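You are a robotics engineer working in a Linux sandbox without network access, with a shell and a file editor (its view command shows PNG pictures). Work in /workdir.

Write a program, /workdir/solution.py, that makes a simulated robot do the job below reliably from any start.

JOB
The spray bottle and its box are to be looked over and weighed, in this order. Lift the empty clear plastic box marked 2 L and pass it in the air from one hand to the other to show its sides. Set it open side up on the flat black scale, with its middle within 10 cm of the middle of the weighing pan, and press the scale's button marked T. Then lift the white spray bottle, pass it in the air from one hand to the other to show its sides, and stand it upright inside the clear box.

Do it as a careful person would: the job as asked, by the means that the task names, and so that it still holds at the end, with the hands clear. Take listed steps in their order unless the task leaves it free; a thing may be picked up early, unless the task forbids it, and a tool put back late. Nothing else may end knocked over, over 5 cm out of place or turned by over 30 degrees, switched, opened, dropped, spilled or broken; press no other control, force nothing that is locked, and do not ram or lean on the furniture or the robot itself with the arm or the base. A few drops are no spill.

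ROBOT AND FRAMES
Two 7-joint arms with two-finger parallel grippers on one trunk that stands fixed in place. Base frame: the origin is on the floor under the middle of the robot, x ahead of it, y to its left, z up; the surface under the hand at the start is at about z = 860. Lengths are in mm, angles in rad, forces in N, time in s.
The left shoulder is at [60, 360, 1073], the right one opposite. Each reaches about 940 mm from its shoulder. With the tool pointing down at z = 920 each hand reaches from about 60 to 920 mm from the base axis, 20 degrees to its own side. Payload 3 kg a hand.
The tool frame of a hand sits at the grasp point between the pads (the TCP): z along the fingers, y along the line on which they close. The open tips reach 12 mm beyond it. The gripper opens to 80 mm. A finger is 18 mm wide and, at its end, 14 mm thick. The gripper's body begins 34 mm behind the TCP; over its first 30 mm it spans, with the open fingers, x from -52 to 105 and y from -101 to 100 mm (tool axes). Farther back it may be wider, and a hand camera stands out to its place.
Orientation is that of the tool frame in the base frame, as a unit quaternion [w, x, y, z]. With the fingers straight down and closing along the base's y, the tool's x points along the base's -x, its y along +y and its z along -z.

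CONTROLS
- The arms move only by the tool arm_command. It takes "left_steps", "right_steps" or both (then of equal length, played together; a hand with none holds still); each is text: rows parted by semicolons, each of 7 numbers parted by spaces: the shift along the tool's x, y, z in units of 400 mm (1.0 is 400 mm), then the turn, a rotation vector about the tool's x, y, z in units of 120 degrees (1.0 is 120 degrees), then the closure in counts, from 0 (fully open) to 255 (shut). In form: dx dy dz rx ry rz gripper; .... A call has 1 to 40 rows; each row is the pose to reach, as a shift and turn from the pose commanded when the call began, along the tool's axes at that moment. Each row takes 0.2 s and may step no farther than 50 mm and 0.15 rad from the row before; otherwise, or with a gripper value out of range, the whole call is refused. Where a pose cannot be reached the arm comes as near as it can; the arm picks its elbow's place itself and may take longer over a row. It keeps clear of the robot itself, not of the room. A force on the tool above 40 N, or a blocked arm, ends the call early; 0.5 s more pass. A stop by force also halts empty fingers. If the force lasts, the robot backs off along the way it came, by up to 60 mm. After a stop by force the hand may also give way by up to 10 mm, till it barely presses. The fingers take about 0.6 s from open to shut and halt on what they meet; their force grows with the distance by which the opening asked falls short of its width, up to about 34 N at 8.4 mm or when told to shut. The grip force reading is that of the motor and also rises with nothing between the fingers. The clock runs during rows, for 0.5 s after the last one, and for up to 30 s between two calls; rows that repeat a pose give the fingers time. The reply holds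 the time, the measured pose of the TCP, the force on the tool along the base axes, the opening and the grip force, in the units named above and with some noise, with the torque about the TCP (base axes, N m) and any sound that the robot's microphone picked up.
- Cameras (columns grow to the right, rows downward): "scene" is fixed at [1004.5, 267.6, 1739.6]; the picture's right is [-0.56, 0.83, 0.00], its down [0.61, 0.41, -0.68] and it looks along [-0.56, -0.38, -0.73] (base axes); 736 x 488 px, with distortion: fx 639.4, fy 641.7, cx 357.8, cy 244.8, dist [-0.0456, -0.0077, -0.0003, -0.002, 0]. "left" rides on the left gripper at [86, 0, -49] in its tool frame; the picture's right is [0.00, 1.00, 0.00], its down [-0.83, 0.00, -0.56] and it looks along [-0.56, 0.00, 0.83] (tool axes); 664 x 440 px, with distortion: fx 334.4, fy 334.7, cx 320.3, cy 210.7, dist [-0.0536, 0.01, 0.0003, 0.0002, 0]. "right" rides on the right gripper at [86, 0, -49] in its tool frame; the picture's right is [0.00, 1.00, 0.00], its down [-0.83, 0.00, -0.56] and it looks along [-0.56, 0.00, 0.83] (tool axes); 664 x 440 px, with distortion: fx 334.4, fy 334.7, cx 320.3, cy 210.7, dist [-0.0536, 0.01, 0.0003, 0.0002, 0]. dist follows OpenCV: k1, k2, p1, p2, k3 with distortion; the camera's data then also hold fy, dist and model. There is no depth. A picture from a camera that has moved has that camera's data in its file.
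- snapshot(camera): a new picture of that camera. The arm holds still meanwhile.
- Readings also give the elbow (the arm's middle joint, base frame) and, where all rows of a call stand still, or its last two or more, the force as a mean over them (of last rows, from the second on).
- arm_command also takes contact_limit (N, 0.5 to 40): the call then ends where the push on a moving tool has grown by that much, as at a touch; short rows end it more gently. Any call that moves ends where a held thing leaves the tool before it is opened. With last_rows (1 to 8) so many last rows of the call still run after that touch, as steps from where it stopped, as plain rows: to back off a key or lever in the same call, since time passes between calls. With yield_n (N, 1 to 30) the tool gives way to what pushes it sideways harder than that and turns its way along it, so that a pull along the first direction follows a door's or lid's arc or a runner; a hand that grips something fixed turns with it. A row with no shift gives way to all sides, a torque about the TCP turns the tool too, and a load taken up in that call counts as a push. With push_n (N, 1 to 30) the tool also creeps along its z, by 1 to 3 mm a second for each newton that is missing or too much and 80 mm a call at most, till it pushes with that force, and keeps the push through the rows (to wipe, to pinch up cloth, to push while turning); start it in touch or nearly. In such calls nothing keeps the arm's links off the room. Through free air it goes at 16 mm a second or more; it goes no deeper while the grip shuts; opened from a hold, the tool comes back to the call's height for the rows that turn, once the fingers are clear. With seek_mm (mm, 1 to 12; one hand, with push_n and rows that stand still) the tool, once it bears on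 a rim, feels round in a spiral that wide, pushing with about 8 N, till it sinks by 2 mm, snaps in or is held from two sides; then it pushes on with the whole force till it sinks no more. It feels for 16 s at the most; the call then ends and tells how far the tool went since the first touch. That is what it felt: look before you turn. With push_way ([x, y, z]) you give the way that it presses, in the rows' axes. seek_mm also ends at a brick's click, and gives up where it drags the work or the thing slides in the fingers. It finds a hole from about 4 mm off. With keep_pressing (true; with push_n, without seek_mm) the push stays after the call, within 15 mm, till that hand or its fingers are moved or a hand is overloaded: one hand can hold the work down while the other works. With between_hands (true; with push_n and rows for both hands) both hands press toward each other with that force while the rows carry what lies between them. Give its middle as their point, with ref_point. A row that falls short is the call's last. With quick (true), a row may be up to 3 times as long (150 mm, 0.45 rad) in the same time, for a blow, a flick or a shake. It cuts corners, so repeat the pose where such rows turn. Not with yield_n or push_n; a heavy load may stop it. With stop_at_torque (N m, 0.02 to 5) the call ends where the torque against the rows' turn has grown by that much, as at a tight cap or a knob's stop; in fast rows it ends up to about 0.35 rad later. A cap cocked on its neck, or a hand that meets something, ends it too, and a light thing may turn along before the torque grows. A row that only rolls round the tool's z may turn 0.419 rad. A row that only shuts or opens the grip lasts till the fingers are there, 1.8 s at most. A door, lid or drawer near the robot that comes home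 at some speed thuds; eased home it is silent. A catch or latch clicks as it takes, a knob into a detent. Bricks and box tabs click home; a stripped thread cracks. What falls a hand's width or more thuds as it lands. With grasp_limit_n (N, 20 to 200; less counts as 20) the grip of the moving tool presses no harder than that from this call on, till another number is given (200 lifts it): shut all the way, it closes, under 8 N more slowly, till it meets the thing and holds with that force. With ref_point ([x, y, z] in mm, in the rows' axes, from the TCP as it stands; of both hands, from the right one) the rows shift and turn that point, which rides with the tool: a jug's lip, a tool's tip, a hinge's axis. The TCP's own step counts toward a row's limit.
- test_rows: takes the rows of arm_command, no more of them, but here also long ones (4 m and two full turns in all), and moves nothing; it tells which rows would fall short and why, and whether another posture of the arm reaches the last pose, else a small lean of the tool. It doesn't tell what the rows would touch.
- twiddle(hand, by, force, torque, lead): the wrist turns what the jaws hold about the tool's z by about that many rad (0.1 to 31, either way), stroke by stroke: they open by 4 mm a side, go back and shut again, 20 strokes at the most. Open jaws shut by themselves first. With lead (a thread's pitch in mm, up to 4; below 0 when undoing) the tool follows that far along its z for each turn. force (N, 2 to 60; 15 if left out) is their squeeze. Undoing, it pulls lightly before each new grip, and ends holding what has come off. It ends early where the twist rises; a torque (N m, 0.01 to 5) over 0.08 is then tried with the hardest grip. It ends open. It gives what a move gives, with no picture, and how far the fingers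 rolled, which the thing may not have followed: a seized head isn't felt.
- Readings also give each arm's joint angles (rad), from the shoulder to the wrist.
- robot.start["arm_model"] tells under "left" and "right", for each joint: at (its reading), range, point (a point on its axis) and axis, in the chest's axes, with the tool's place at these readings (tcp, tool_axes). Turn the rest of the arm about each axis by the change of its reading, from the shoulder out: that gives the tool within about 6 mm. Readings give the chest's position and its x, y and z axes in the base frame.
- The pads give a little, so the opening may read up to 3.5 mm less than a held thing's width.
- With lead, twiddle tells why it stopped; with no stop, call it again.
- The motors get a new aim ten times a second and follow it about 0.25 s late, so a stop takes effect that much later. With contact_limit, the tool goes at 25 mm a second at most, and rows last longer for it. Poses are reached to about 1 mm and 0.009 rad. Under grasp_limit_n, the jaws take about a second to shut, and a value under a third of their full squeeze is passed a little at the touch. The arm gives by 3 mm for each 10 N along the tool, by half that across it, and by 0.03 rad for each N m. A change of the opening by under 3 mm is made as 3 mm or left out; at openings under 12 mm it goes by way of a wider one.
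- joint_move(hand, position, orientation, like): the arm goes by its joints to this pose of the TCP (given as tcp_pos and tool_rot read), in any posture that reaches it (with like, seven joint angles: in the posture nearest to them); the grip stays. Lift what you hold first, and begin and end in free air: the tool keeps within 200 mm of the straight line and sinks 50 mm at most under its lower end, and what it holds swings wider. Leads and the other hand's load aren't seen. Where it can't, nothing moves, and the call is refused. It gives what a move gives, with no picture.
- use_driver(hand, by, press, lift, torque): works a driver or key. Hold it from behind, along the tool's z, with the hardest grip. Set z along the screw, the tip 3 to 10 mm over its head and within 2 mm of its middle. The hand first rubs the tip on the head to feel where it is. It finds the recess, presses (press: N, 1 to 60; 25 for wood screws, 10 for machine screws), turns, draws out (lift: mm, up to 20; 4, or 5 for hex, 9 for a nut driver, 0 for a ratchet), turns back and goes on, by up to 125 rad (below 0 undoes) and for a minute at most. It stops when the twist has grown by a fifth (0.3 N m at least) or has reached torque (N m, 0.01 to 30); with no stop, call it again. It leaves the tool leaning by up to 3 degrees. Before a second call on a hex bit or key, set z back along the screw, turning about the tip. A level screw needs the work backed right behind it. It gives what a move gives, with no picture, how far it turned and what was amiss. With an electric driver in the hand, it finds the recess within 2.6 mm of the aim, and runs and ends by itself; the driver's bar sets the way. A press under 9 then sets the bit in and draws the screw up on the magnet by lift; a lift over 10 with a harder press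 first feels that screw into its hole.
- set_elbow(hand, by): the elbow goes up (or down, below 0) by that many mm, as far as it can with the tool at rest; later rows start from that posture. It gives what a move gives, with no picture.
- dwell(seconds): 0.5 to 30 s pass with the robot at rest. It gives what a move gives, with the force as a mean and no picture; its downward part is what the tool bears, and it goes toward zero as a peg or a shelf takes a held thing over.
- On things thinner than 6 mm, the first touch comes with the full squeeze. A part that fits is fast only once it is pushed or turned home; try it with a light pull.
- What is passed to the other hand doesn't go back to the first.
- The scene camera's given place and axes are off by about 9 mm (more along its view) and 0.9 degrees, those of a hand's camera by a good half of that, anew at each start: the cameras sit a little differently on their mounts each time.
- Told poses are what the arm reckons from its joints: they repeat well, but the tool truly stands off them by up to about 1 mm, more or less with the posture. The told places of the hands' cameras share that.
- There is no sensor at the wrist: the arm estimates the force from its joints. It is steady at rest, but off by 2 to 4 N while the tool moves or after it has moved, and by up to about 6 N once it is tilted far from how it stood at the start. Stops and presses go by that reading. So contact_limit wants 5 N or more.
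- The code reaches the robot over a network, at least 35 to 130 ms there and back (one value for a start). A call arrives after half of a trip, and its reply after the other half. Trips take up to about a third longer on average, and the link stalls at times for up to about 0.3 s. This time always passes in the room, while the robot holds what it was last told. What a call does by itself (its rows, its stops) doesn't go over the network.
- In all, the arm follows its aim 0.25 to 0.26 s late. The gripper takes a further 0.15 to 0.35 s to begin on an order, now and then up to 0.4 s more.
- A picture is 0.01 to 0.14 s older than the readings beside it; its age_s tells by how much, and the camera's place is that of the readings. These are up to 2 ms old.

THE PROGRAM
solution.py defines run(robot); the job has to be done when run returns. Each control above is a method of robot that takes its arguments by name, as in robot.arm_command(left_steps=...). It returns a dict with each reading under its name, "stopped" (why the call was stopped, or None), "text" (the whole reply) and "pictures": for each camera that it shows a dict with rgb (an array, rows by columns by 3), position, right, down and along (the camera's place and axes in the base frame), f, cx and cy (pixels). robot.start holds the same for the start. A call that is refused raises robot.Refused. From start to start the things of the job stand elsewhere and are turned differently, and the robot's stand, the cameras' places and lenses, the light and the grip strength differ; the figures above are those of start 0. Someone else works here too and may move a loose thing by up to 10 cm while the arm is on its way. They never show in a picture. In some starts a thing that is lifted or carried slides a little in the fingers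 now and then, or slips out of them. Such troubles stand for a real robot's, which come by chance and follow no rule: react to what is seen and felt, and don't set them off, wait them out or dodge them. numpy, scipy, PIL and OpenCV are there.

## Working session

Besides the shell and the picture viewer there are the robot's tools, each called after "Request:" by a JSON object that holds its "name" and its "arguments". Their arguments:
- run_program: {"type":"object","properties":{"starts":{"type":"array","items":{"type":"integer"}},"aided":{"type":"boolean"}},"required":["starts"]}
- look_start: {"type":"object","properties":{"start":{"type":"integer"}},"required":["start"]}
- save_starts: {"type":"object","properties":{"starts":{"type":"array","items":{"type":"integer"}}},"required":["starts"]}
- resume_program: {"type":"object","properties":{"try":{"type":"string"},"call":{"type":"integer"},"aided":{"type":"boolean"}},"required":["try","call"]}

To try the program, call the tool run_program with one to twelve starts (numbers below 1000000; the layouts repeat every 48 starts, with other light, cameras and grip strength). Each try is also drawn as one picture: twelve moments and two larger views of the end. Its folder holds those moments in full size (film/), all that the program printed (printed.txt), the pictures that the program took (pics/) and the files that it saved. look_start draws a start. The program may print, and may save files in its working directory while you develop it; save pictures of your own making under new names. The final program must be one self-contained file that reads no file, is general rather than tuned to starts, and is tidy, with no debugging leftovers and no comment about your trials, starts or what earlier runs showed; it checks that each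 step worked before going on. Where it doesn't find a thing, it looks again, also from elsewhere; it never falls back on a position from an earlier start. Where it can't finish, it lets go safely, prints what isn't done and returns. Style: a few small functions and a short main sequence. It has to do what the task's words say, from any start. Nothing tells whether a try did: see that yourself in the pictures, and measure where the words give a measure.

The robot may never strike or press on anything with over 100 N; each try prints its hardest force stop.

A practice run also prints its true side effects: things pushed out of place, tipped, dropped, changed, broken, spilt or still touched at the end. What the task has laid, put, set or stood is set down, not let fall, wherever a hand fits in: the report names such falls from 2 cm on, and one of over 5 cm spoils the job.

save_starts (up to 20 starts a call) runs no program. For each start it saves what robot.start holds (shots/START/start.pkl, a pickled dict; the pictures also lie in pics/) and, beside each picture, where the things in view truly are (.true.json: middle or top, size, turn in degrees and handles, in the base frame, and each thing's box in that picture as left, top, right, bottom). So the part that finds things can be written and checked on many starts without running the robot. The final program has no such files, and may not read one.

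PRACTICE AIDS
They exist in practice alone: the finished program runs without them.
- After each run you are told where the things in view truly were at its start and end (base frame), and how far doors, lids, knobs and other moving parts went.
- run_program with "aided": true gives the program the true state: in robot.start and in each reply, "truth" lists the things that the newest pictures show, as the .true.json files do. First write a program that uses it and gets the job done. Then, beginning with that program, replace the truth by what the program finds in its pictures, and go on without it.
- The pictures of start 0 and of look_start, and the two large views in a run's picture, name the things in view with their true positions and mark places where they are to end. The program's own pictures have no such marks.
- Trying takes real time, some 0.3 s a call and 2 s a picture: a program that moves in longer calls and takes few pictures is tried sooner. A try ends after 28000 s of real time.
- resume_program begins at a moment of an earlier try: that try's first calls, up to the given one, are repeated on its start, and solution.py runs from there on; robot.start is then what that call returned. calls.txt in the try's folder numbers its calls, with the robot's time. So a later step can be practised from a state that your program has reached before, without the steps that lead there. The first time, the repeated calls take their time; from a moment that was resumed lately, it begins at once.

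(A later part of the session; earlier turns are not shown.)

Request:
{"name": "run_program", "arguments": {"starts": [311,312,313,314,315,316,317,318,319,320,321,322]}}

```text
start 311: the program ran to its end; ended at 475 s after 215 calls; force stops 0; side effects: none; picture: runs/072_start311/film.png
truly, at the start (base frame, mm): finished parts box middle [471.0, 106.0, 901.0], turned 164.0 degrees; bench scale pan top [783.0, -200.0, 878.0], turned -90.0 degrees; bench scale tare button middle [679.0, -255.0, 879.0], slid to -0.0 (shut 0.0, open 2.0); spray bottle middle [588.0, -348.0, 995.0], turned 95.0 degrees; tray top [471.0, 106.0, 864.0], turned 164.0 degrees; spray bottle trigger middle [591.0, -385.0, 1085.0], turned to -0.0 degrees (shut 0.0, open 20.0); filament scrap middle [683.0, -328.0, 861.0], turned -60.0 degrees; thick printed peg middle [655.0, 55.0, 875.0], turned -90.0 degrees; printer file button middle [752.0, -494.0, 889.0], slid to -0.0 (shut 0.0, open 2.0); printed peg middle [670.0, 105.0, 875.0], turned -90.0 degrees; printer heat button middle [752.0, -526.0, 889.0], slid to -0.0 (shut 0.0, open 2.0); printer print button middle [752.0, -558.0, 889.0], slid to -0.0 (shut 0.0, open 2.0); index card middle [680.0, 235.0, 861.0], turned -94.0 degrees; print head middle [891.0, -501.0, 1080.0], slid to 90.0 (shut 0.0, open 100.0); printed hook middle [681.0, -16.0, 864.0], turned -140.0 degrees; printer power switch middle [751.0, -598.0, 888.0], turned to -11.0 degrees (shut -11.0, open 11.0)
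truly, at the end (base frame, mm): finished parts box middle [784.0, -176.0, 919.0], turned -55.0 degrees; bench scale pan top [783.0, -200.0, 878.0], turned -90.0 degrees; bench scale tare button middle [679.0, -255.0, 879.0], slid to -0.0 (shut 0.0, open 2.0); spray bottle middle [776.0, -160.0, 1017.0], turned 133.0 degrees; tray top [784.0, -176.0, 882.0], turned -55.0 degrees; spray bottle trigger middle [801.0, -186.0, 1107.0], turned to -0.0 degrees (shut 0.0, open 20.0)
truly, parts that move: bench scale tare button slides from 0 (shut) to 2 (open) mm: -0 at the start, -0 to 2 on the way, -0 at the end; spray bottle trigger turns from 0 (shut) to 20 (open) degrees: -0 at the start, -0 to -0 on the way, -0 at the end; printer file button slides from 0 (shut) to 2 (open) mm: -0 at the start, -0 to -0 on the way, -0 at the end; printer heat button slides from 0 (shut) to 2 (open) mm: -0 at the start, -0 to -0 on the way, -0 at the end; printer print button slides from 0 (shut) to 2 (open) mm: -0 at the start, -0 to -0 on the way, -0 at the end; print head slides from 0 (shut) to 100 (open) mm: 90 at the start, 90 to 90 on the way, 90 at the end; printer power switch turns from -11 (shut) to 11 (open) degrees: -11 at the start, -11 to -11 on the way, -11 at the end; print bed slides from -32 (shut) to 32 (open) mm: 0 at the start, 0 to 0 on the way, 0 at the end
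Trouble while trying to set the box on the scale: the box hangs askew in the right hand
Trouble while trying to press T: the scale did not go to zero
Trouble while trying to press T: the scale did not go to zero
Trouble while trying to press T: the scale did not go to zero
The bottle slid in the right hand and is taken anew.
Done: the bottle stands in the tared box on the scale.

start 312: the program ran to its end; ended at 234 s after 111 calls; force stops 0; side effects: none; picture: runs/072_start312/film.png
truly, at the start (base frame, mm): finished parts box middle [432.0, 231.0, 901.0], turned -171.0 degrees; bench scale pan top [733.0, -150.0, 878.0], turned -90.0 degrees; bench scale tare button middle [629.0, -205.0, 879.0], slid to -0.0 (shut 0.0, open 2.0); spray bottle middle [441.0, -152.0, 995.0], turned -55.0 degrees; spray bottle trigger middle [420.0, -122.0, 1085.0], turned to -0.0 degrees (shut 0.0, open 20.0); index card middle [630.0, 285.0, 861.0], turned -94.0 degrees; printed peg middle [620.0, 155.0, 875.0], turned -90.0 degrees; printed base plate middle [735.0, 265.0, 866.0], turned -86.0 degrees; thick printed peg middle [605.0, 105.0, 875.0], turned -90.0 degrees; index card middle [635.0, 435.0, 861.0], turned -87.0 degrees; filament scrap middle [633.0, -278.0, 861.0], turned -60.0 degrees; printed hook middle [701.0, 121.0, 864.0], turned -65.0 degrees; bench scale middle [715.0, -150.0, 869.0], turned -90.0 degrees; index card middle [740.0, 430.0, 861.0], turned -97.0 degrees; filament scrap middle [829.0, 349.0, 861.0], turned -110.0 degrees; printed hook middle [631.0, 34.0, 864.0], turned -140.0 degrees
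truly, at the end (base frame, mm): finished parts box middle [739.0, -117.0, 919.0], turned -55.0 degrees; bench scale pan top [733.0, -150.0, 878.0], turned -90.0 degrees; bench scale tare button middle [629.0, -205.0, 879.0], slid to -0.0 (shut 0.0, open 2.0); spray bottle middle [724.0, -102.0, 1017.0], turned 133.0 degrees; tray top [739.0, -117.0, 882.0], turned -55.0 degrees; spray bottle trigger middle [749.0, -129.0, 1107.0], turned to -0.0 degrees (shut 0.0, open 20.0)
truly, parts that move: bench scale tare button slides from 0 (shut) to 2 (open) mm: -0 at the start, -0 to 2 on the way, -0 at the end; spray bottle trigger turns from 0 (shut) to 20 (open) degrees: -0 at the start, -0 to -0 on the way, -0 at the end; print head slides from 0 (shut) to 100 (open) mm: 90 at the start, 90 to 90 on the way, 90 at the end; printer file button slides from 0 (shut) to 2 (open) mm: -0 at the start, -0 to -0 on the way, -0 at the end; printer heat button slides from 0 (shut) to 2 (open) mm: -0 at the start, -0 to -0 on the way, -0 at the end; printer spool turns from 0 (shut) to 360 (open) degrees: -0 at the start, -0 to -0 on the way, -0 at the end; printer power switch turns from -11 (shut) to 11 (open) degrees: -11 at the start, -11 to -11 on the way, -11 at the end; printer print button slides from 0 (shut) to 2 (open) mm: -0 at the start, -0 to -0 on the way, -0 at the end
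Done: the bottle stands in the tared box on the scale.

start 313: the program ran to its end; ended at 275 s after 125 calls; force stops 0; side effects: none; picture: runs/072_start313/film.png
truly, at the start (base frame, mm): finished parts box middle [551.0, 286.0, 901.0], turned 115.0 degrees; bench scale pan top [833.0, -150.0, 878.0], turned -90.0 degrees; bench scale tare button middle [729.0, -205.0, 879.0], slid to -0.0 (shut 0.0, open 2.0); spray bottle middle [611.0, -76.0, 995.0], turned -79.0 degrees; tray top [551.0, 286.0, 864.0], turned 115.0 degrees; spray bottle trigger middle [604.0, -40.0, 1085.0], turned to -0.0 degrees (shut 0.0, open 20.0); filament scrap middle [733.0, -278.0, 861.0], turned -60.0 degrees; thick printed peg middle [705.0, 105.0, 875.0], turned -90.0 degrees; printed peg middle [720.0, 155.0, 875.0], turned -90.0 degrees; bench scale middle [815.0, -150.0, 869.0], turned -90.0 degrees; index card middle [730.0, 285.0, 861.0], turned -94.0 degrees; printed hook middle [731.0, 34.0, 864.0], turned -140.0 degrees
truly, at the end (base frame, mm): finished parts box middle [840.0, -120.0, 919.0], turned 126.0 degrees; bench scale pan top [833.0, -150.0, 878.0], turned -90.0 degrees; bench scale tare button middle [729.0, -205.0, 879.0], slid to -0.0 (shut 0.0, open 2.0); spray bottle middle [829.0, -105.0, 1017.0], turned 134.0 degrees; tray top [840.0, -120.0, 882.0], turned 126.0 degrees
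truly, parts that move: bench scale tare button slides from 0 (shut) to 2 (open) mm: -0 at the start, -0 to 2 on the way, -0 at the end; spray bottle trigger turns from 0 (shut) to 20 (open) degrees: -0 at the start, -0 to -0 on the way, -0 at the end; printer file button slides from 0 (shut) to 2 (open) mm: -0 at the start, -0 to -0 on the way, -0 at the end; printer heat button slides from 0 (shut) to 2 (open) mm: -0 at the start, -0 to -0 on the way, -0 at the end; print head slides from 0 (shut) to 100 (open) mm: 90 at the start, 90 to 90 on the way, 90 at the end; printer power switch turns from -11 (shut) to 11 (open) degrees: -11 at the start, -11 to -11 on the way, -11 at the end; print bed slides from -32 (shut) to 32 (open) mm: 0 at the start, 0 to 0 on the way, 0 at the end; printer carriage slides from -55 (shut) to 30 (open) mm: 0 at the start, 0 to 0 on the way, 0 at the end
Done: the bottle stands in the tared box on the scale.

start 314: the program ran to its end; ended at 243 s after 111 calls; force stops 0; side effects: none; picture: runs/072_start314/film.png
truly, at the start (base frame, mm): finished parts box middle [432.0, 409.0, 901.0], turned -69.0 degrees; bench scale pan top [733.0, -100.0, 878.0], turned -90.0 degrees; bench scale tare button middle [629.0, -155.0, 879.0], slid to -0.0 (shut 0.0, open 2.0); spray bottle middle [512.0, -29.0, 995.0], turned -113.0 degrees; tray top [432.0, 409.0, 864.0], turned -69.0 degrees; spray bottle trigger middle [526.0, 5.0, 1085.0], turned to -0.0 degrees (shut 0.0, open 20.0); index card middle [630.0, 335.0, 861.0], turned -94.0 degrees; printed peg middle [620.0, 205.0, 875.0], turned -90.0 degrees; thick printed peg middle [605.0, 155.0, 875.0], turned -90.0 degrees; printed base plate middle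 [735.0, 315.0, 866.0], turned -86.0 degrees; index card middle [635.0, 485.0, 861.0], turned -87.0 degrees; printed hook middle [701.0, 171.0, 864.0], turned -65.0 degrees; filament scrap middle [633.0, -228.0, 861.0], turned -60.0 degrees; printed hook middle [631.0, 84.0, 864.0], turned -140.0 degrees; bench scale middle [715.0, -100.0, 869.0], turned -90.0 degrees; index card middle [740.0, 480.0, 861.0], turned -97.0 degrees
truly, at the end (base frame, mm): finished parts box middle [737.0, -68.0, 919.0], turned -54.0 degrees; bench scale tare button middle [629.0, -155.0, 879.0], slid to -0.0 (shut 0.0, open 2.0); spray bottle middle [729.0, -53.0, 1017.0], turned 134.0 degrees; tray top [737.0, -68.0, 882.0], turned -54.0 degrees
truly, parts that move: bench scale tare button slides from 0 (shut) to 2 (open) mm: -0 at the start, -0 to 2 on the way, -0 at the end; spray bottle trigger turns from 0 (shut) to 20 (open) degrees: -0 at the start, -0 to -0 on the way, -0 at the end; print head slides from 0 (shut) to 100 (open) mm: 90 at the start, 90 to 90 on the way, 90 at the end; printer file button slides from 0 (shut) to 2 (open) mm: -0 at the start, -0 to -0 on the way, -0 at the end; printer spool turns from 0 (shut) to 360 (open) degrees: -0 at the start, -0 to -0 on the way, -0 at the end; printer heat button slides from 0 (shut) to 2 (open) mm: -0 at the start, -0 to -0 on the way, -0 at the end; printer power switch turns from -11 (shut) to 11 (open) degrees: -11 at the start, -11 to -11 on the way, -11 at the end; print bed slides from -32 (shut) to 32 (open) mm: 0 at the start, 0 to 0 on the way, 0 at the end
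Done: the bottle stands in the tared box on the scale.

start 315: the program ran to its end; ended at 244 s after 116 calls; force stops 0; side effects: none; picture: runs/072_start315/film.png
truly, at the start (base frame, mm): finished parts box middle [454.0, 239.0, 901.0], turned -92.0 degrees; bench scale pan top [783.0, -200.0, 878.0], turned -90.0 degrees; bench scale tare button middle [679.0, -255.0, 879.0], slid to -0.0 (shut 0.0, open 2.0); spray bottle middle [521.0, -275.0, 995.0], turned -159.0 degrees; tray top [454.0, 239.0, 864.0], turned -92.0 degrees; spray bottle trigger middle [555.0, -262.0, 1085.0], turned to -0.0 degrees (shut 0.0, open 20.0); index card middle [680.0, 235.0, 861.0], turned -94.0 degrees; printed peg middle [670.0, 105.0, 875.0], turned -90.0 degrees; printed base plate middle [785.0, 215.0, 866.0], turned -86.0 degrees; thick printed peg middle [655.0, 55.0, 875.0], turned -90.0 degrees; index card middle [685.0, 385.0, 861.0], turned -87.0 degrees; bench scale middle [765.0, -200.0, 869.0], turned -90.0 degrees; printed hook middle [751.0, 71.0, 864.0], turned -65.0 degrees; index card middle [790.0, 380.0, 861.0], turned -97.0 degrees; printed hook middle [681.0, -16.0, 864.0], turned -140.0 degrees; print head middle [891.0, -502.0, 1080.0], slid to 90.0 (shut 0.0, open 100.0)
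truly, at the end (base frame, mm): finished parts box middle [788.0, -165.0, 919.0], turned -54.0 degrees; bench scale pan top [783.0, -200.0, 878.0], turned -90.0 degrees; bench scale tare button middle [679.0, -255.0, 879.0], slid to -0.0 (shut 0.0, open 2.0); spray bottle middle [777.0, -150.0, 1017.0], turned 134.0 degrees; tray top [788.0, -165.0, 882.0], turned -54.0 degrees
truly, parts that move: bench scale tare button slides from 0 (shut) to 2 (open) mm: -0 at the start, -0 to 2 on the way, -0 at the end; spray bottle trigger turns from 0 (shut) to 20 (open) degrees: -0 at the start, -0 to -0 on the way, -0 at the end; print head slides from 0 (shut) to 100 (open) mm: 90 at the start, 90 to 90 on the way, 90 at the end; printer file button slides from 0 (shut) to 2 (open) mm: -0 at the start, -0 to -0 on the way, -0 at the end; printer spool turns from 0 (shut) to 360 (open) degrees: -0 at the start, -0 to -0 on the way, -0 at the end; printer power switch turns from -11 (shut) to 11 (open) degrees: -11 at the start, -11 to -11 on the way, -11 at the end; print bed slides from -32 (shut) to 32 (open) mm: 0 at the start, 0 to 0 on the way, 0 at the end; printer carriage slides from -55 (shut) to 30 (open) mm: 0 at the start, 0 to 0 on the way, 0 at the end
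Done: the bottle stands in the tared box on the scale.

start 316: the program ran to its end; ended at 271 s after 131 calls; force stops 0; side effects: none; picture: runs/072_start316/film.png
truly, at the start (base frame, mm): finished parts box middle [582.0, 277.0, 901.0], turned 85.0 degrees; bench scale pan top [833.0, -150.0, 878.0], turned -90.0 degrees; bench scale tare button middle [729.0, -205.0, 879.0], slid to -0.0 (shut 0.0, open 2.0); spray bottle middle [495.0, -245.0, 995.0], turned -109.0 degrees; tray top [582.0, 277.0, 864.0], turned 85.0 degrees; spray bottle trigger middle [507.0, -210.0, 1085.0], turned to -0.0 degrees (shut 0.0, open 20.0); filament scrap middle [733.0, -278.0, 861.0], turned -60.0 degrees; printer file button middle [802.0, -444.0, 889.0], slid to -0.0 (shut 0.0, open 2.0); print head middle [941.0, -451.0, 1080.0], slid to 90.0 (shut 0.0, open 100.0); printer heat button middle [802.0, -476.0, 889.0], slid to -0.0 (shut 0.0, open 2.0); printer print button middle [802.0, -508.0, 889.0], slid to -0.0 (shut 0.0, open 2.0); bench scale middle [815.0, -150.0, 869.0], turned -90.0 degrees; printer power switch middle [801.0, -548.0, 888.0], turned to -11.0 degrees (shut -11.0, open 11.0); print bed middle [920.0, -450.0, 933.0], slid to 0.0 (shut -32.0, open 32.0); printed peg middle [720.0, 155.0, 875.0], turned -90.0 degrees; thick printed peg middle [705.0, 105.0, 875.0], turned -90.0 degrees
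truly, at the end (base frame, mm): finished parts box middle [840.0, -119.0, 919.0], turned 126.0 degrees; bench scale pan top [833.0, -150.0, 878.0], turned -90.0 degrees; bench scale tare button middle [729.0, -205.0, 879.0], slid to -0.0 (shut 0.0, open 2.0); spray bottle middle [828.0, -104.0, 1017.0], turned 134.0 degrees; tray top [840.0, -119.0, 882.0], turned 126.0 degrees
truly, parts that move: bench scale tare button slides from 0 (shut) to 2 (open) mm: -0 at the start, -0 to 2 on the way, -0 at the end; spray bottle trigger turns from 0 (shut) to 20 (open) degrees: -0 at the start, -0 to -0 on the way, -0 at the end; printer file button slides from 0 (shut) to 2 (open) mm: -0 at the start, -0 to -0 on the way, -0 at the end; print head slides from 0 (shut) to 100 (open) mm: 90 at the start, 90 to 90 on the way, 90 at the end; printer heat button slides from 0 (shut) to 2 (open) mm: -0 at the start, -0 to -0 on the way, -0 at the end; printer print button slides from 0 (shut) to 2 (open) mm: -0 at the start, -0 to -0 on the way, -0 at the end; printer power switch turns from -11 (shut) to 11 (open) degrees: -11 at the start, -11 to -11 on the way, -11 at the end; print bed slides from -32 (shut) to 32 (open) mm: 0 at the start, 0 to 0 on the way, 0 at the end
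Trouble while trying to pass the box from the left hand to the right: the box slipped out of the left hand
Done: the bottle stands in the tared box on the scale.

start 317: the program ran to its end; ended at 240 s after 114 calls; force stops 0; side effects: none; picture: runs/072_start317/film.png
truly, at the start (base frame, mm): finished parts box middle [557.0, 76.0, 901.0], turned -75.0 degrees; bench scale pan top [833.0, -200.0, 878.0], turned -90.0 degrees; bench scale tare button middle [729.0, -255.0, 879.0], slid to -0.0 (shut 0.0, open 2.0); spray bottle middle [648.0, -291.0, 995.0], turned -82.0 degrees; tray top [557.0, 76.0, 864.0], turned -75.0 degrees; spray bottle trigger middle [642.0, -254.0, 1085.0], turned to -0.0 degrees (shut 0.0, open 20.0); index card middle [730.0, 235.0, 861.0], turned -94.0 degrees; printed peg middle [720.0, 105.0, 875.0], turned -90.0 degrees; filament scrap middle [733.0, -328.0, 861.0], turned -60.0 degrees; thick printed peg middle [705.0, 55.0, 875.0], turned -90.0 degrees; printed base plate middle [835.0, 215.0, 866.0], turned -86.0 degrees; index card middle [735.0, 385.0, 861.0], turned -87.0 degrees; printed hook middle [801.0, 71.0, 864.0], turned -65.0 degrees; printer file button middle [802.0, -494.0, 889.0], slid to -0.0 (shut 0.0, open 2.0); bench scale middle [815.0, -200.0, 869.0], turned -90.0 degrees; printed hook middle [731.0, -16.0, 864.0], turned -140.0 degrees
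truly, at the end (base frame, mm): finished parts box middle [842.0, -169.0, 919.0], turned -55.0 degrees; bench scale pan top [833.0, -200.0, 878.0], turned -90.0 degrees; bench scale tare button middle [729.0, -255.0, 879.0], slid to -0.0 (shut 0.0, open 2.0); spray bottle middle [832.0, -155.0, 1017.0], turned 133.0 degrees; tray top [842.0, -169.0, 882.0], turned -55.0 degrees
truly, parts that move: bench scale tare button slides from 0 (shut) to 2 (open) mm: -0 at the start, -0 to 2 on the way, -0 at the end; spray bottle trigger turns from 0 (shut) to 20 (open) degrees: -0 at the start, -0 to -0 on the way, -0 at the end; printer file button slides from 0 (shut) to 2 (open) mm: -0 at the start, -0 to -0 on the way, -0 at the end; print head slides from 0 (shut) to 100 (open) mm: 90 at the start, 90 to 90 on the way, 90 at the end; printer heat button slides from 0 (shut) to 2 (open) mm: -0 at the start, -0 to -0 on the way, -0 at the end; printer print button slides from 0 (shut) to 2 (open) mm: -0 at the start, -0 to -0 on the way, -0 at the end; printer spool turns from 0 (shut) to 360 (open) degrees: -0 at the start, -0 to -0 on the way, -0 at the end; print bed slides from -32 (shut) to 32 (open) mm: 0 at the start, 0 to 0 on the way, 0 at the end
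Done: the bottle stands in the tared box on the scale.

start 318: the program ran to its end; ended at 235 s after 111 calls; force stops 0; side effects: none; picture: runs/072_start318/film.png
truly, at the start (base frame, mm): finished parts box middle [480.0, 172.0, 901.0], turned -170.0 degrees; bench scale pan top [783.0, -200.0, 878.0], turned -90.0 degrees; bench scale tare button middle [679.0, -255.0, 879.0], slid to -0.0 (shut 0.0, open 2.0); spray bottle middle [516.0, -271.0, 995.0], turned 141.0 degrees; tray top [480.0, 172.0, 864.0], turned -170.0 degrees; spray bottle trigger middle [544.0, -294.0, 1085.0], turned to -0.0 degrees (shut 0.0, open 20.0); filament scrap middle [683.0, -328.0, 861.0], turned -60.0 degrees; index card middle [680.0, 235.0, 861.0], turned -94.0 degrees; print head middle [891.0, -502.0, 1080.0], slid to 90.0 (shut 0.0, open 100.0); printed peg middle [670.0, 105.0, 875.0], turned -90.0 degrees; bench scale middle [765.0, -200.0, 869.0], turned -90.0 degrees; thick printed peg middle [655.0, 55.0, 875.0], turned -90.0 degrees; printer file button middle [752.0, -494.0, 889.0], slid to -0.0 (shut 0.0, open 2.0); printed base plate middle [785.0, 215.0, 866.0], turned -86.0 degrees; printer heat button middle [752.0, -526.0, 889.0], slid to -0.0 (shut 0.0, open 2.0); index card middle [685.0, 385.0, 861.0], turned -87.0 degrees
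truly, at the end (base frame, mm): finished parts box middle [788.0, -165.0, 919.0], turned -54.0 degrees; bench scale pan top [783.0, -200.0, 878.0], turned -90.0 degrees; bench scale tare button middle [679.0, -255.0, 879.0], slid to -0.0 (shut 0.0, open 2.0); spray bottle middle [778.0, -152.0, 1017.0], turned 134.0 degrees; tray top [788.0, -165.0, 882.0], turned -54.0 degrees
truly, parts that move: bench scale tare button slides from 0 (shut) to 2 (open) mm: -0 at the start, -0 to 2 on the way, -0 at the end; spray bottle trigger turns from 0 (shut) to 20 (open) degrees: -0 at the start, -0 to -0 on the way, -0 at the end; print head slides from 0 (shut) to 100 (open) mm: 90 at the start, 90 to 90 on the way, 90 at the end; printer file button slides from 0 (shut) to 2 (open) mm: -0 at the start, -0 to -0 on the way, -0 at the end; printer heat button slides from 0 (shut) to 2 (open) mm: -0 at the start, -0 to -0 on the way, -0 at the end; printer spool turns from 0 (shut) to 360 (open) degrees: -0 at the start, -0 to -0 on the way, -0 at the end; printer print button slides from 0 (shut) to 2 (open) mm: -0 at the start, -0 to -0 on the way, -0 at the end; printer power switch turns from -11 (shut) to 11 (open) degrees: -11 at the start, -11 to -11 on the way, -11 at the end
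Done: the bottle stands in the tared box on the scale.

start 319: the program ran to its end; ended at 224 s after 110 calls; force stops 0; side effects: none; picture: runs/072_start319/film.png
truly, at the start (base frame, mm): finished parts box middle [451.0, 137.0, 901.0], turned 85.0 degrees; bench scale pan top [783.0, -100.0, 878.0], turned -90.0 degrees; bench scale tare button middle [679.0, -155.0, 879.0], slid to -0.0 (shut 0.0, open 2.0); spray bottle middle [455.0, -130.0, 995.0], turned 16.0 degrees; tray top [451.0, 137.0, 864.0], turned 85.0 degrees; printer file button middle [752.0, -394.0, 889.0], slid to -0.0 (shut 0.0, open 2.0); printer heat button middle [752.0, -426.0, 889.0], slid to -0.0 (shut 0.0, open 2.0); filament scrap middle [683.0, -228.0, 861.0], turned -60.0 degrees; print head middle [891.0, -402.0, 1080.0], slid to 90.0 (shut 0.0, open 100.0); printer print button middle [752.0, -458.0, 889.0], slid to -0.0 (shut 0.0, open 2.0); printer power switch middle [751.0, -498.0, 888.0], turned to -11.0 degrees (shut -11.0, open 11.0); print bed middle [870.0, -400.0, 933.0], slid to 0.0 (shut -32.0, open 32.0); small filament printer middle [879.0, -400.0, 1030.0], turned -90.0 degrees; printer carriage middle [890.0, -383.0, 923.0], slid to 0.0 (shut -55.0, open 30.0); printer spool middle [958.0, -400.0, 1138.0], turned to -0.0 degrees (shut 0.0, open 360.0); printed peg middle [670.0, 205.0, 875.0], turned -90.0 degrees
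truly, at the end (base frame, mm): finished parts box middle [789.0, -68.0, 919.0], turned 126.0 degrees; bench scale pan top [783.0, -100.0, 878.0], turned -90.0 degrees; bench scale tare button middle [679.0, -155.0, 879.0], slid to -0.0 (shut 0.0, open 2.0); spray bottle middle [781.0, -54.0, 1017.0], turned 134.0 degrees; tray top [789.0, -68.0, 882.0], turned 126.0 degrees
truly, parts that move: bench scale tare button slides from 0 (shut) to 2 (open) mm: -0 at the start, -0 to 2 on the way, -0 at the end; printer file button slides from 0 (shut) to 2 (open) mm: -0 at the start, -0 to -0 on the way, -0 at the end; printer heat button slides from 0 (shut) to 2 (open) mm: -0 at the start, -0 to -0 on the way, -0 at the end; print head slides from 0 (shut) to 100 (open) mm: 90 at the start, 90 to 90 on the way, 90 at the end; printer print button slides from 0 (shut) to 2 (open) mm: -0 at the start, -0 to -0 on the way, -0 at the end; printer power switch turns from -11 (shut) to 11 (open) degrees: -11 at the start, -11 to -11 on the way, -11 at the end; print bed slides from -32 (shut) to 32 (open) mm: 0 at the start, 0 to 0 on the way, 0 at the end; printer carriage slides from -55 (shut) to 30 (open) mm: 0 at the start, 0 to 0 on the way, 0 at the end
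Done: the bottle stands in the tared box on the scale.

start 320: the program ran to its end; ended at 239 s after 111 calls; force stops 0; side effects: none; picture: runs/072_start320/film.png
truly, at the start (base frame, mm): finished parts box middle [498.0, 348.0, 901.0], turned 114.0 degrees; bench scale pan top [783.0, -150.0, 878.0], turned -90.0 degrees; bench scale tare button middle [679.0, -205.0, 879.0], slid to -0.0 (shut 0.0, open 2.0); spray bottle middle [445.0, -266.0, 995.0], turned -17.0 degrees; tray top [498.0, 348.0, 864.0], turned 114.0 degrees; spray bottle trigger middle [409.0, -256.0, 1085.0], turned to -0.0 degrees (shut 0.0, open 20.0); printed peg middle [670.0, 155.0, 875.0], turned -90.0 degrees; thick printed peg middle [655.0, 105.0, 875.0], turned -90.0 degrees; index card middle [680.0, 285.0, 861.0], turned -94.0 degrees; filament scrap middle [683.0, -278.0, 861.0], turned -60.0 degrees; printed hook middle [681.0, 34.0, 864.0], turned -140.0 degrees; printed hook middle [751.0, 121.0, 864.0], turned -65.0 degrees; printed base plate middle [785.0, 265.0, 866.0], turned -86.0 degrees; index card middle [685.0, 435.0, 861.0], turned -87.0 degrees; bench scale middle [765.0, -150.0, 869.0], turned -90.0 degrees
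truly, at the end (base frame, mm): finished parts box middle [790.0, -118.0, 919.0], turned 126.0 degrees; bench scale pan top [783.0, -150.0, 878.0], turned -90.0 degrees; bench scale tare button middle [679.0, -205.0, 879.0], slid to -0.0 (shut 0.0, open 2.0); spray bottle middle [779.0, -103.0, 1017.0], turned 134.0 degrees; tray top [790.0, -118.0, 882.0], turned 126.0 degrees
truly, parts that move: bench scale tare button slides from 0 (shut) to 2 (open) mm: -0 at the start, -0 to 2 on the way, -0 at the end; spray bottle trigger turns from 0 (shut) to 20 (open) degrees: -0 at the start, -0 to -0 on the way, -0 at the end; print head slides from 0 (shut) to 100 (open) mm: 90 at the start, 90 to 90 on the way, 90 at the end; printer spool turns from 0 (shut) to 360 (open) degrees: -0 at the start, -0 to -0 on the way, -0 at the end; printer file button slides from 0 (shut) to 2 (open) mm: -0 at the start, -0 to -0 on the way, -0 at the end; printer heat button slides from 0 (shut) to 2 (open) mm: -0 at the start, -0 to -0 on the way, -0 at the end; printer print button slides from 0 (shut) to 2 (open) mm: -0 at the start, -0 to -0 on the way, -0 at the end; printer power switch turns from -11 (shut) to 11 (open) degrees: -11 at the start, -11 to -11 on the way, -11 at the end
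Done: the bottle stands in the tared box on the scale.

start 321: the program ran to its end; ended at 236 s after 110 calls; force stops 0; side effects: none; picture: runs/072_start321/film.png
truly, at the start (base frame, mm): finished parts box middle [399.0, 329.0, 901.0], turned 102.0 degrees; bench scale pan top [733.0, -150.0, 878.0], turned -90.0 degrees; bench scale tare button middle [629.0, -205.0, 879.0], slid to -0.0 (shut 0.0, open 2.0); spray bottle middle [517.0, -198.0, 995.0], turned 171.0 degrees; tray top [399.0, 329.0, 864.0], turned 102.0 degrees; spray bottle trigger middle [554.0, -204.0, 1085.0], turned to -0.0 degrees (shut 0.0, open 20.0); filament scrap middle [633.0, -278.0, 861.0], turned -60.0 degrees; print head middle [841.0, -452.0, 1080.0], slid to 90.0 (shut 0.0, open 100.0); printer file button middle [702.0, -444.0, 889.0], slid to -0.0 (shut 0.0, open 2.0); bench scale middle [715.0, -150.0, 869.0], turned -90.0 degrees; printer heat button middle [702.0, -476.0, 889.0], slid to -0.0 (shut 0.0, open 2.0); print bed middle [820.0, -450.0, 933.0], slid to 0.0 (shut -32.0, open 32.0); printer print button middle [702.0, -508.0, 889.0], slid to -0.0 (shut 0.0, open 2.0); filament scrap middle [809.0, -252.0, 861.0], turned 20.0 degrees; printer spool middle [908.0, -450.0, 1138.0], turned to -0.0 degrees (shut 0.0, open 360.0); printer carriage middle [840.0, -433.0, 923.0], slid to 0.0 (shut -55.0, open 30.0)
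truly, at the end (base frame, mm): finished parts box middle [740.0, -117.0, 919.0], turned 126.0 degrees; bench scale pan top [733.0, -150.0, 878.0], turned -90.0 degrees; bench scale tare button middle [629.0, -205.0, 879.0], slid to -0.0 (shut 0.0, open 2.0); spray bottle middle [729.0, -103.0, 1017.0], turned 134.0 degrees; tray top [740.0, -117.0, 882.0], turned 126.0 degrees; spray bottle trigger middle [755.0, -130.0, 1107.0], turned to -0.0 degrees (shut 0.0, open 20.0)
truly, parts that move: bench scale tare button slides from 0 (shut) to 2 (open) mm: -0 at the start, -0 to 2 on the way, -0 at the end; spray bottle trigger turns from 0 (shut) to 20 (open) degrees: -0 at the start, -0 to -0 on the way, -0 at the end; print head slides from 0 (shut) to 100 (open) mm: 90 at the start, 90 to 90 on the way, 90 at the end; printer file button slides from 0 (shut) to 2 (open) mm: -0 at the start, -0 to -0 on the way, -0 at the end; printer heat button slides from 0 (shut) to 2 (open) mm: -0 at the start, -0 to -0 on the way, -0 at the end; print bed slides from -32 (shut) to 32 (open) mm: 0 at the start, 0 to 0 on the way, 0 at the end; printer print button slides from 0 (shut) to 2 (open) mm: -0 at the start, -0 to -0 on the way, -0 at the end; printer spool turns from 0 (shut) to 360 (open) degrees: -0 at the start, -0 to -0 on the way, -0 at the end
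Done: the bottle stands in the tared box on the scale.

start 322: the program ran to its end; ended at 254 s after 126 calls; force stops 0; side effects: none; picture: runs/072_start322/film.png
truly, at the start (base frame, mm): finished parts box middle [472.0, 138.0, 901.0], turned -63.0 degrees; bench scale pan top [783.0, -150.0, 878.0], turned -90.0 degrees; bench scale tare button middle [679.0, -205.0, 879.0], slid to -0.0 (shut 0.0, open 2.0); spray bottle middle [425.0, -212.0, 995.0], turned -82.0 degrees; tray top [472.0, 138.0, 864.0], turned -63.0 degrees; spray bottle trigger middle [420.0, -175.0, 1085.0], turned to -0.0 degrees (shut 0.0, open 20.0); thick printed peg middle [655.0, 105.0, 875.0], turned -90.0 degrees; printed peg middle [670.0, 155.0, 875.0], turned -90.0 degrees; printed hook middle [681.0, 34.0, 864.0], turned -140.0 degrees; filament scrap middle [683.0, -278.0, 861.0], turned -60.0 degrees; printed hook middle [751.0, 121.0, 864.0], turned -65.0 degrees; index card middle [680.0, 285.0, 861.0], turned -94.0 degrees; printed test cube middle [760.0, 15.0, 870.0], turned -75.0 degrees; bench scale middle [765.0, -150.0, 869.0], turned -90.0 degrees; printed base plate middle [785.0, 265.0, 866.0], turned -86.0 degrees; printer file button middle [752.0, -444.0, 889.0], slid to -0.0 (shut 0.0, open 2.0)
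truly, at the end (base frame, mm): finished parts box middle [787.0, -116.0, 919.0], turned -54.0 degrees; bench scale pan top [783.0, -150.0, 878.0], turned -90.0 degrees; bench scale tare button middle [679.0, -205.0, 879.0], slid to -0.0 (shut 0.0, open 2.0); spray bottle middle [777.0, -100.0, 1017.0], turned 134.0 degrees; tray top [787.0, -116.0, 882.0], turned -54.0 degrees
truly, parts that move: bench scale tare button slides from 0 (shut) to 2 (open) mm: -0 at the start, -0 to 2 on the way, -0 at the end; spray bottle trigger turns from 0 (shut) to 20 (open) degrees: -0 at the start, -0 to -0 on the way, -0 at the end; printer file button slides from 0 (shut) to 2 (open) mm: -0 at the start, -0 to -0 on the way, -0 at the end; printer spool turns from 0 (shut) to 360 (open) degrees: -0 at the start, -0 to -0 on the way, -0 at the end; print head slides from 0 (shut) to 100 (open) mm: 90 at the start, 90 to 90 on the way, 90 at the end; printer print button slides from 0 (shut) to 2 (open) mm: -0 at the start, -0 to -0 on the way, -0 at the end; printer power switch turns from -11 (shut) to 11 (open) degrees: -11 at the start, -11 to -11 on the way, -11 at the end; printer heat button slides from 0 (shut) to 2 (open) mm: -0 at the start, -0 to -0 on the way, -0 at the end
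The bottle slid in the right hand and is taken anew.
Done: the bottle stands in the tared box on the scale.
```

```bash
cd /workdir && md5sum solution.py && ls runs | tail -30 && cat dev/sheet.py && cat dev/rp.py
```

```text
c6f0738f0843353ba5467b88984a4911  solution.py
068_start305
068_start306
068_start307
068_start308
068_start309
068_start310
069_start303
070_start303
071_start214
071_start245
071_start252
071_start270
071_start278
071_start280
071_start284
071_start287
071_start294
071_start303
072_start311
072_start312
072_start313
072_start314
072_start315
072_start316
072_start317
072_start318
072_start319
072_start320
072_start321
072_start322
"""Contact sheet from a clean run: box pass view, display before/after T, bottle pass view, end view."""
import sys,glob,json,numpy as np,cv2
from PIL import Image
tiles=[]
for d in sorted(glob.glob(f'/workdir/runs/{sys.argv[1]}_*')):
    pics=sorted(glob.glob(d+'/pics/*.png')); info=[]
    for p in pics:
        j=json.load(open(p[:-4]+'.json')); info.append((p,np.array(j['position']),np.array(j['along'])))
    right=[i for i in info if i[0].endswith('right.png')]
    # the display views: right camera low and far out
    disp=[i for i in right if i[1][2]<1090 and i[1][0]>480]
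    row=[]
    for i in (disp[0],disp[-1]):
        im=np.array(Image.open(i[0]).convert('RGB'))[120:300,280:500]; row.append(cv2.resize(im,(200,163),interpolation=cv2.INTER_AREA))
    t=np.hstack(row); cv2.putText(t,d.split('start')[1]+' n%d'%len(disp),(4,14),0,0.5,(255,0,0),2); tiles.append(t)
while len(tiles)%3: tiles.append(tiles[0]*0)
Image.fromarray(np.vstack([np.hstack(tiles[k:k+3]) for k in range(0,len(tiles),3)])).save('/workdir/out/a.png')
"""Rebuild views from the pictures of a clean run."""
import sys, json, glob, os; sys.path.insert(0,'/workdir/dev')
import numpy as np, cv2, main as m
from PIL import Image
from common import sheet, save
from lg import outline
def cam_in_tool():
    j=json.load(open('/workdir/start0/pics/000_left.json'))
    C=np.eye(4); C[:3]=np.column_stack([j[k] for k in ('right','down','along','position')])
    T=m.tool((516.8,142.9,1229.9))
    return np.linalg.inv(T)@C
CT=cam_in_tool()
def load(run,name,mount=None,opening=80):
    j=json.load(open(f'/workdir/runs/{run}/pics/{name}.json')); j['rgb']=np.array(Image.open(f'/workdir/runs/{run}/pics/{name}.png').convert('RGB'))
    C=np.eye(4); C[:3]=np.column_stack([j[k] for k in ('right','down','along','position')])
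    hand=name.split('_')[1]
    v=m.View(hand,j,C@np.linalg.inv(CT),opening,np.eye(4) if mount is None else mount[hand]); v.rgb=j['rgb']; v.name=name
    return v
def names(run):
    return [os.path.basename(f)[:-4] for f in sorted(glob.glob(f'/workdir/runs/{run}/pics/*.png')) if not os.path.basename(f).startswith('000')]
def mounts(run):
    import pickle
    f=f'/workdir/out/mount_{run}.pkl'
    if os.path.exists(f): return pickle.load(open(f,'rb'))
    mt=m.calibrate([load(run,n) for n in names(run)[:8]]); pickle.dump(mt,open(f,'wb')); return mt
```

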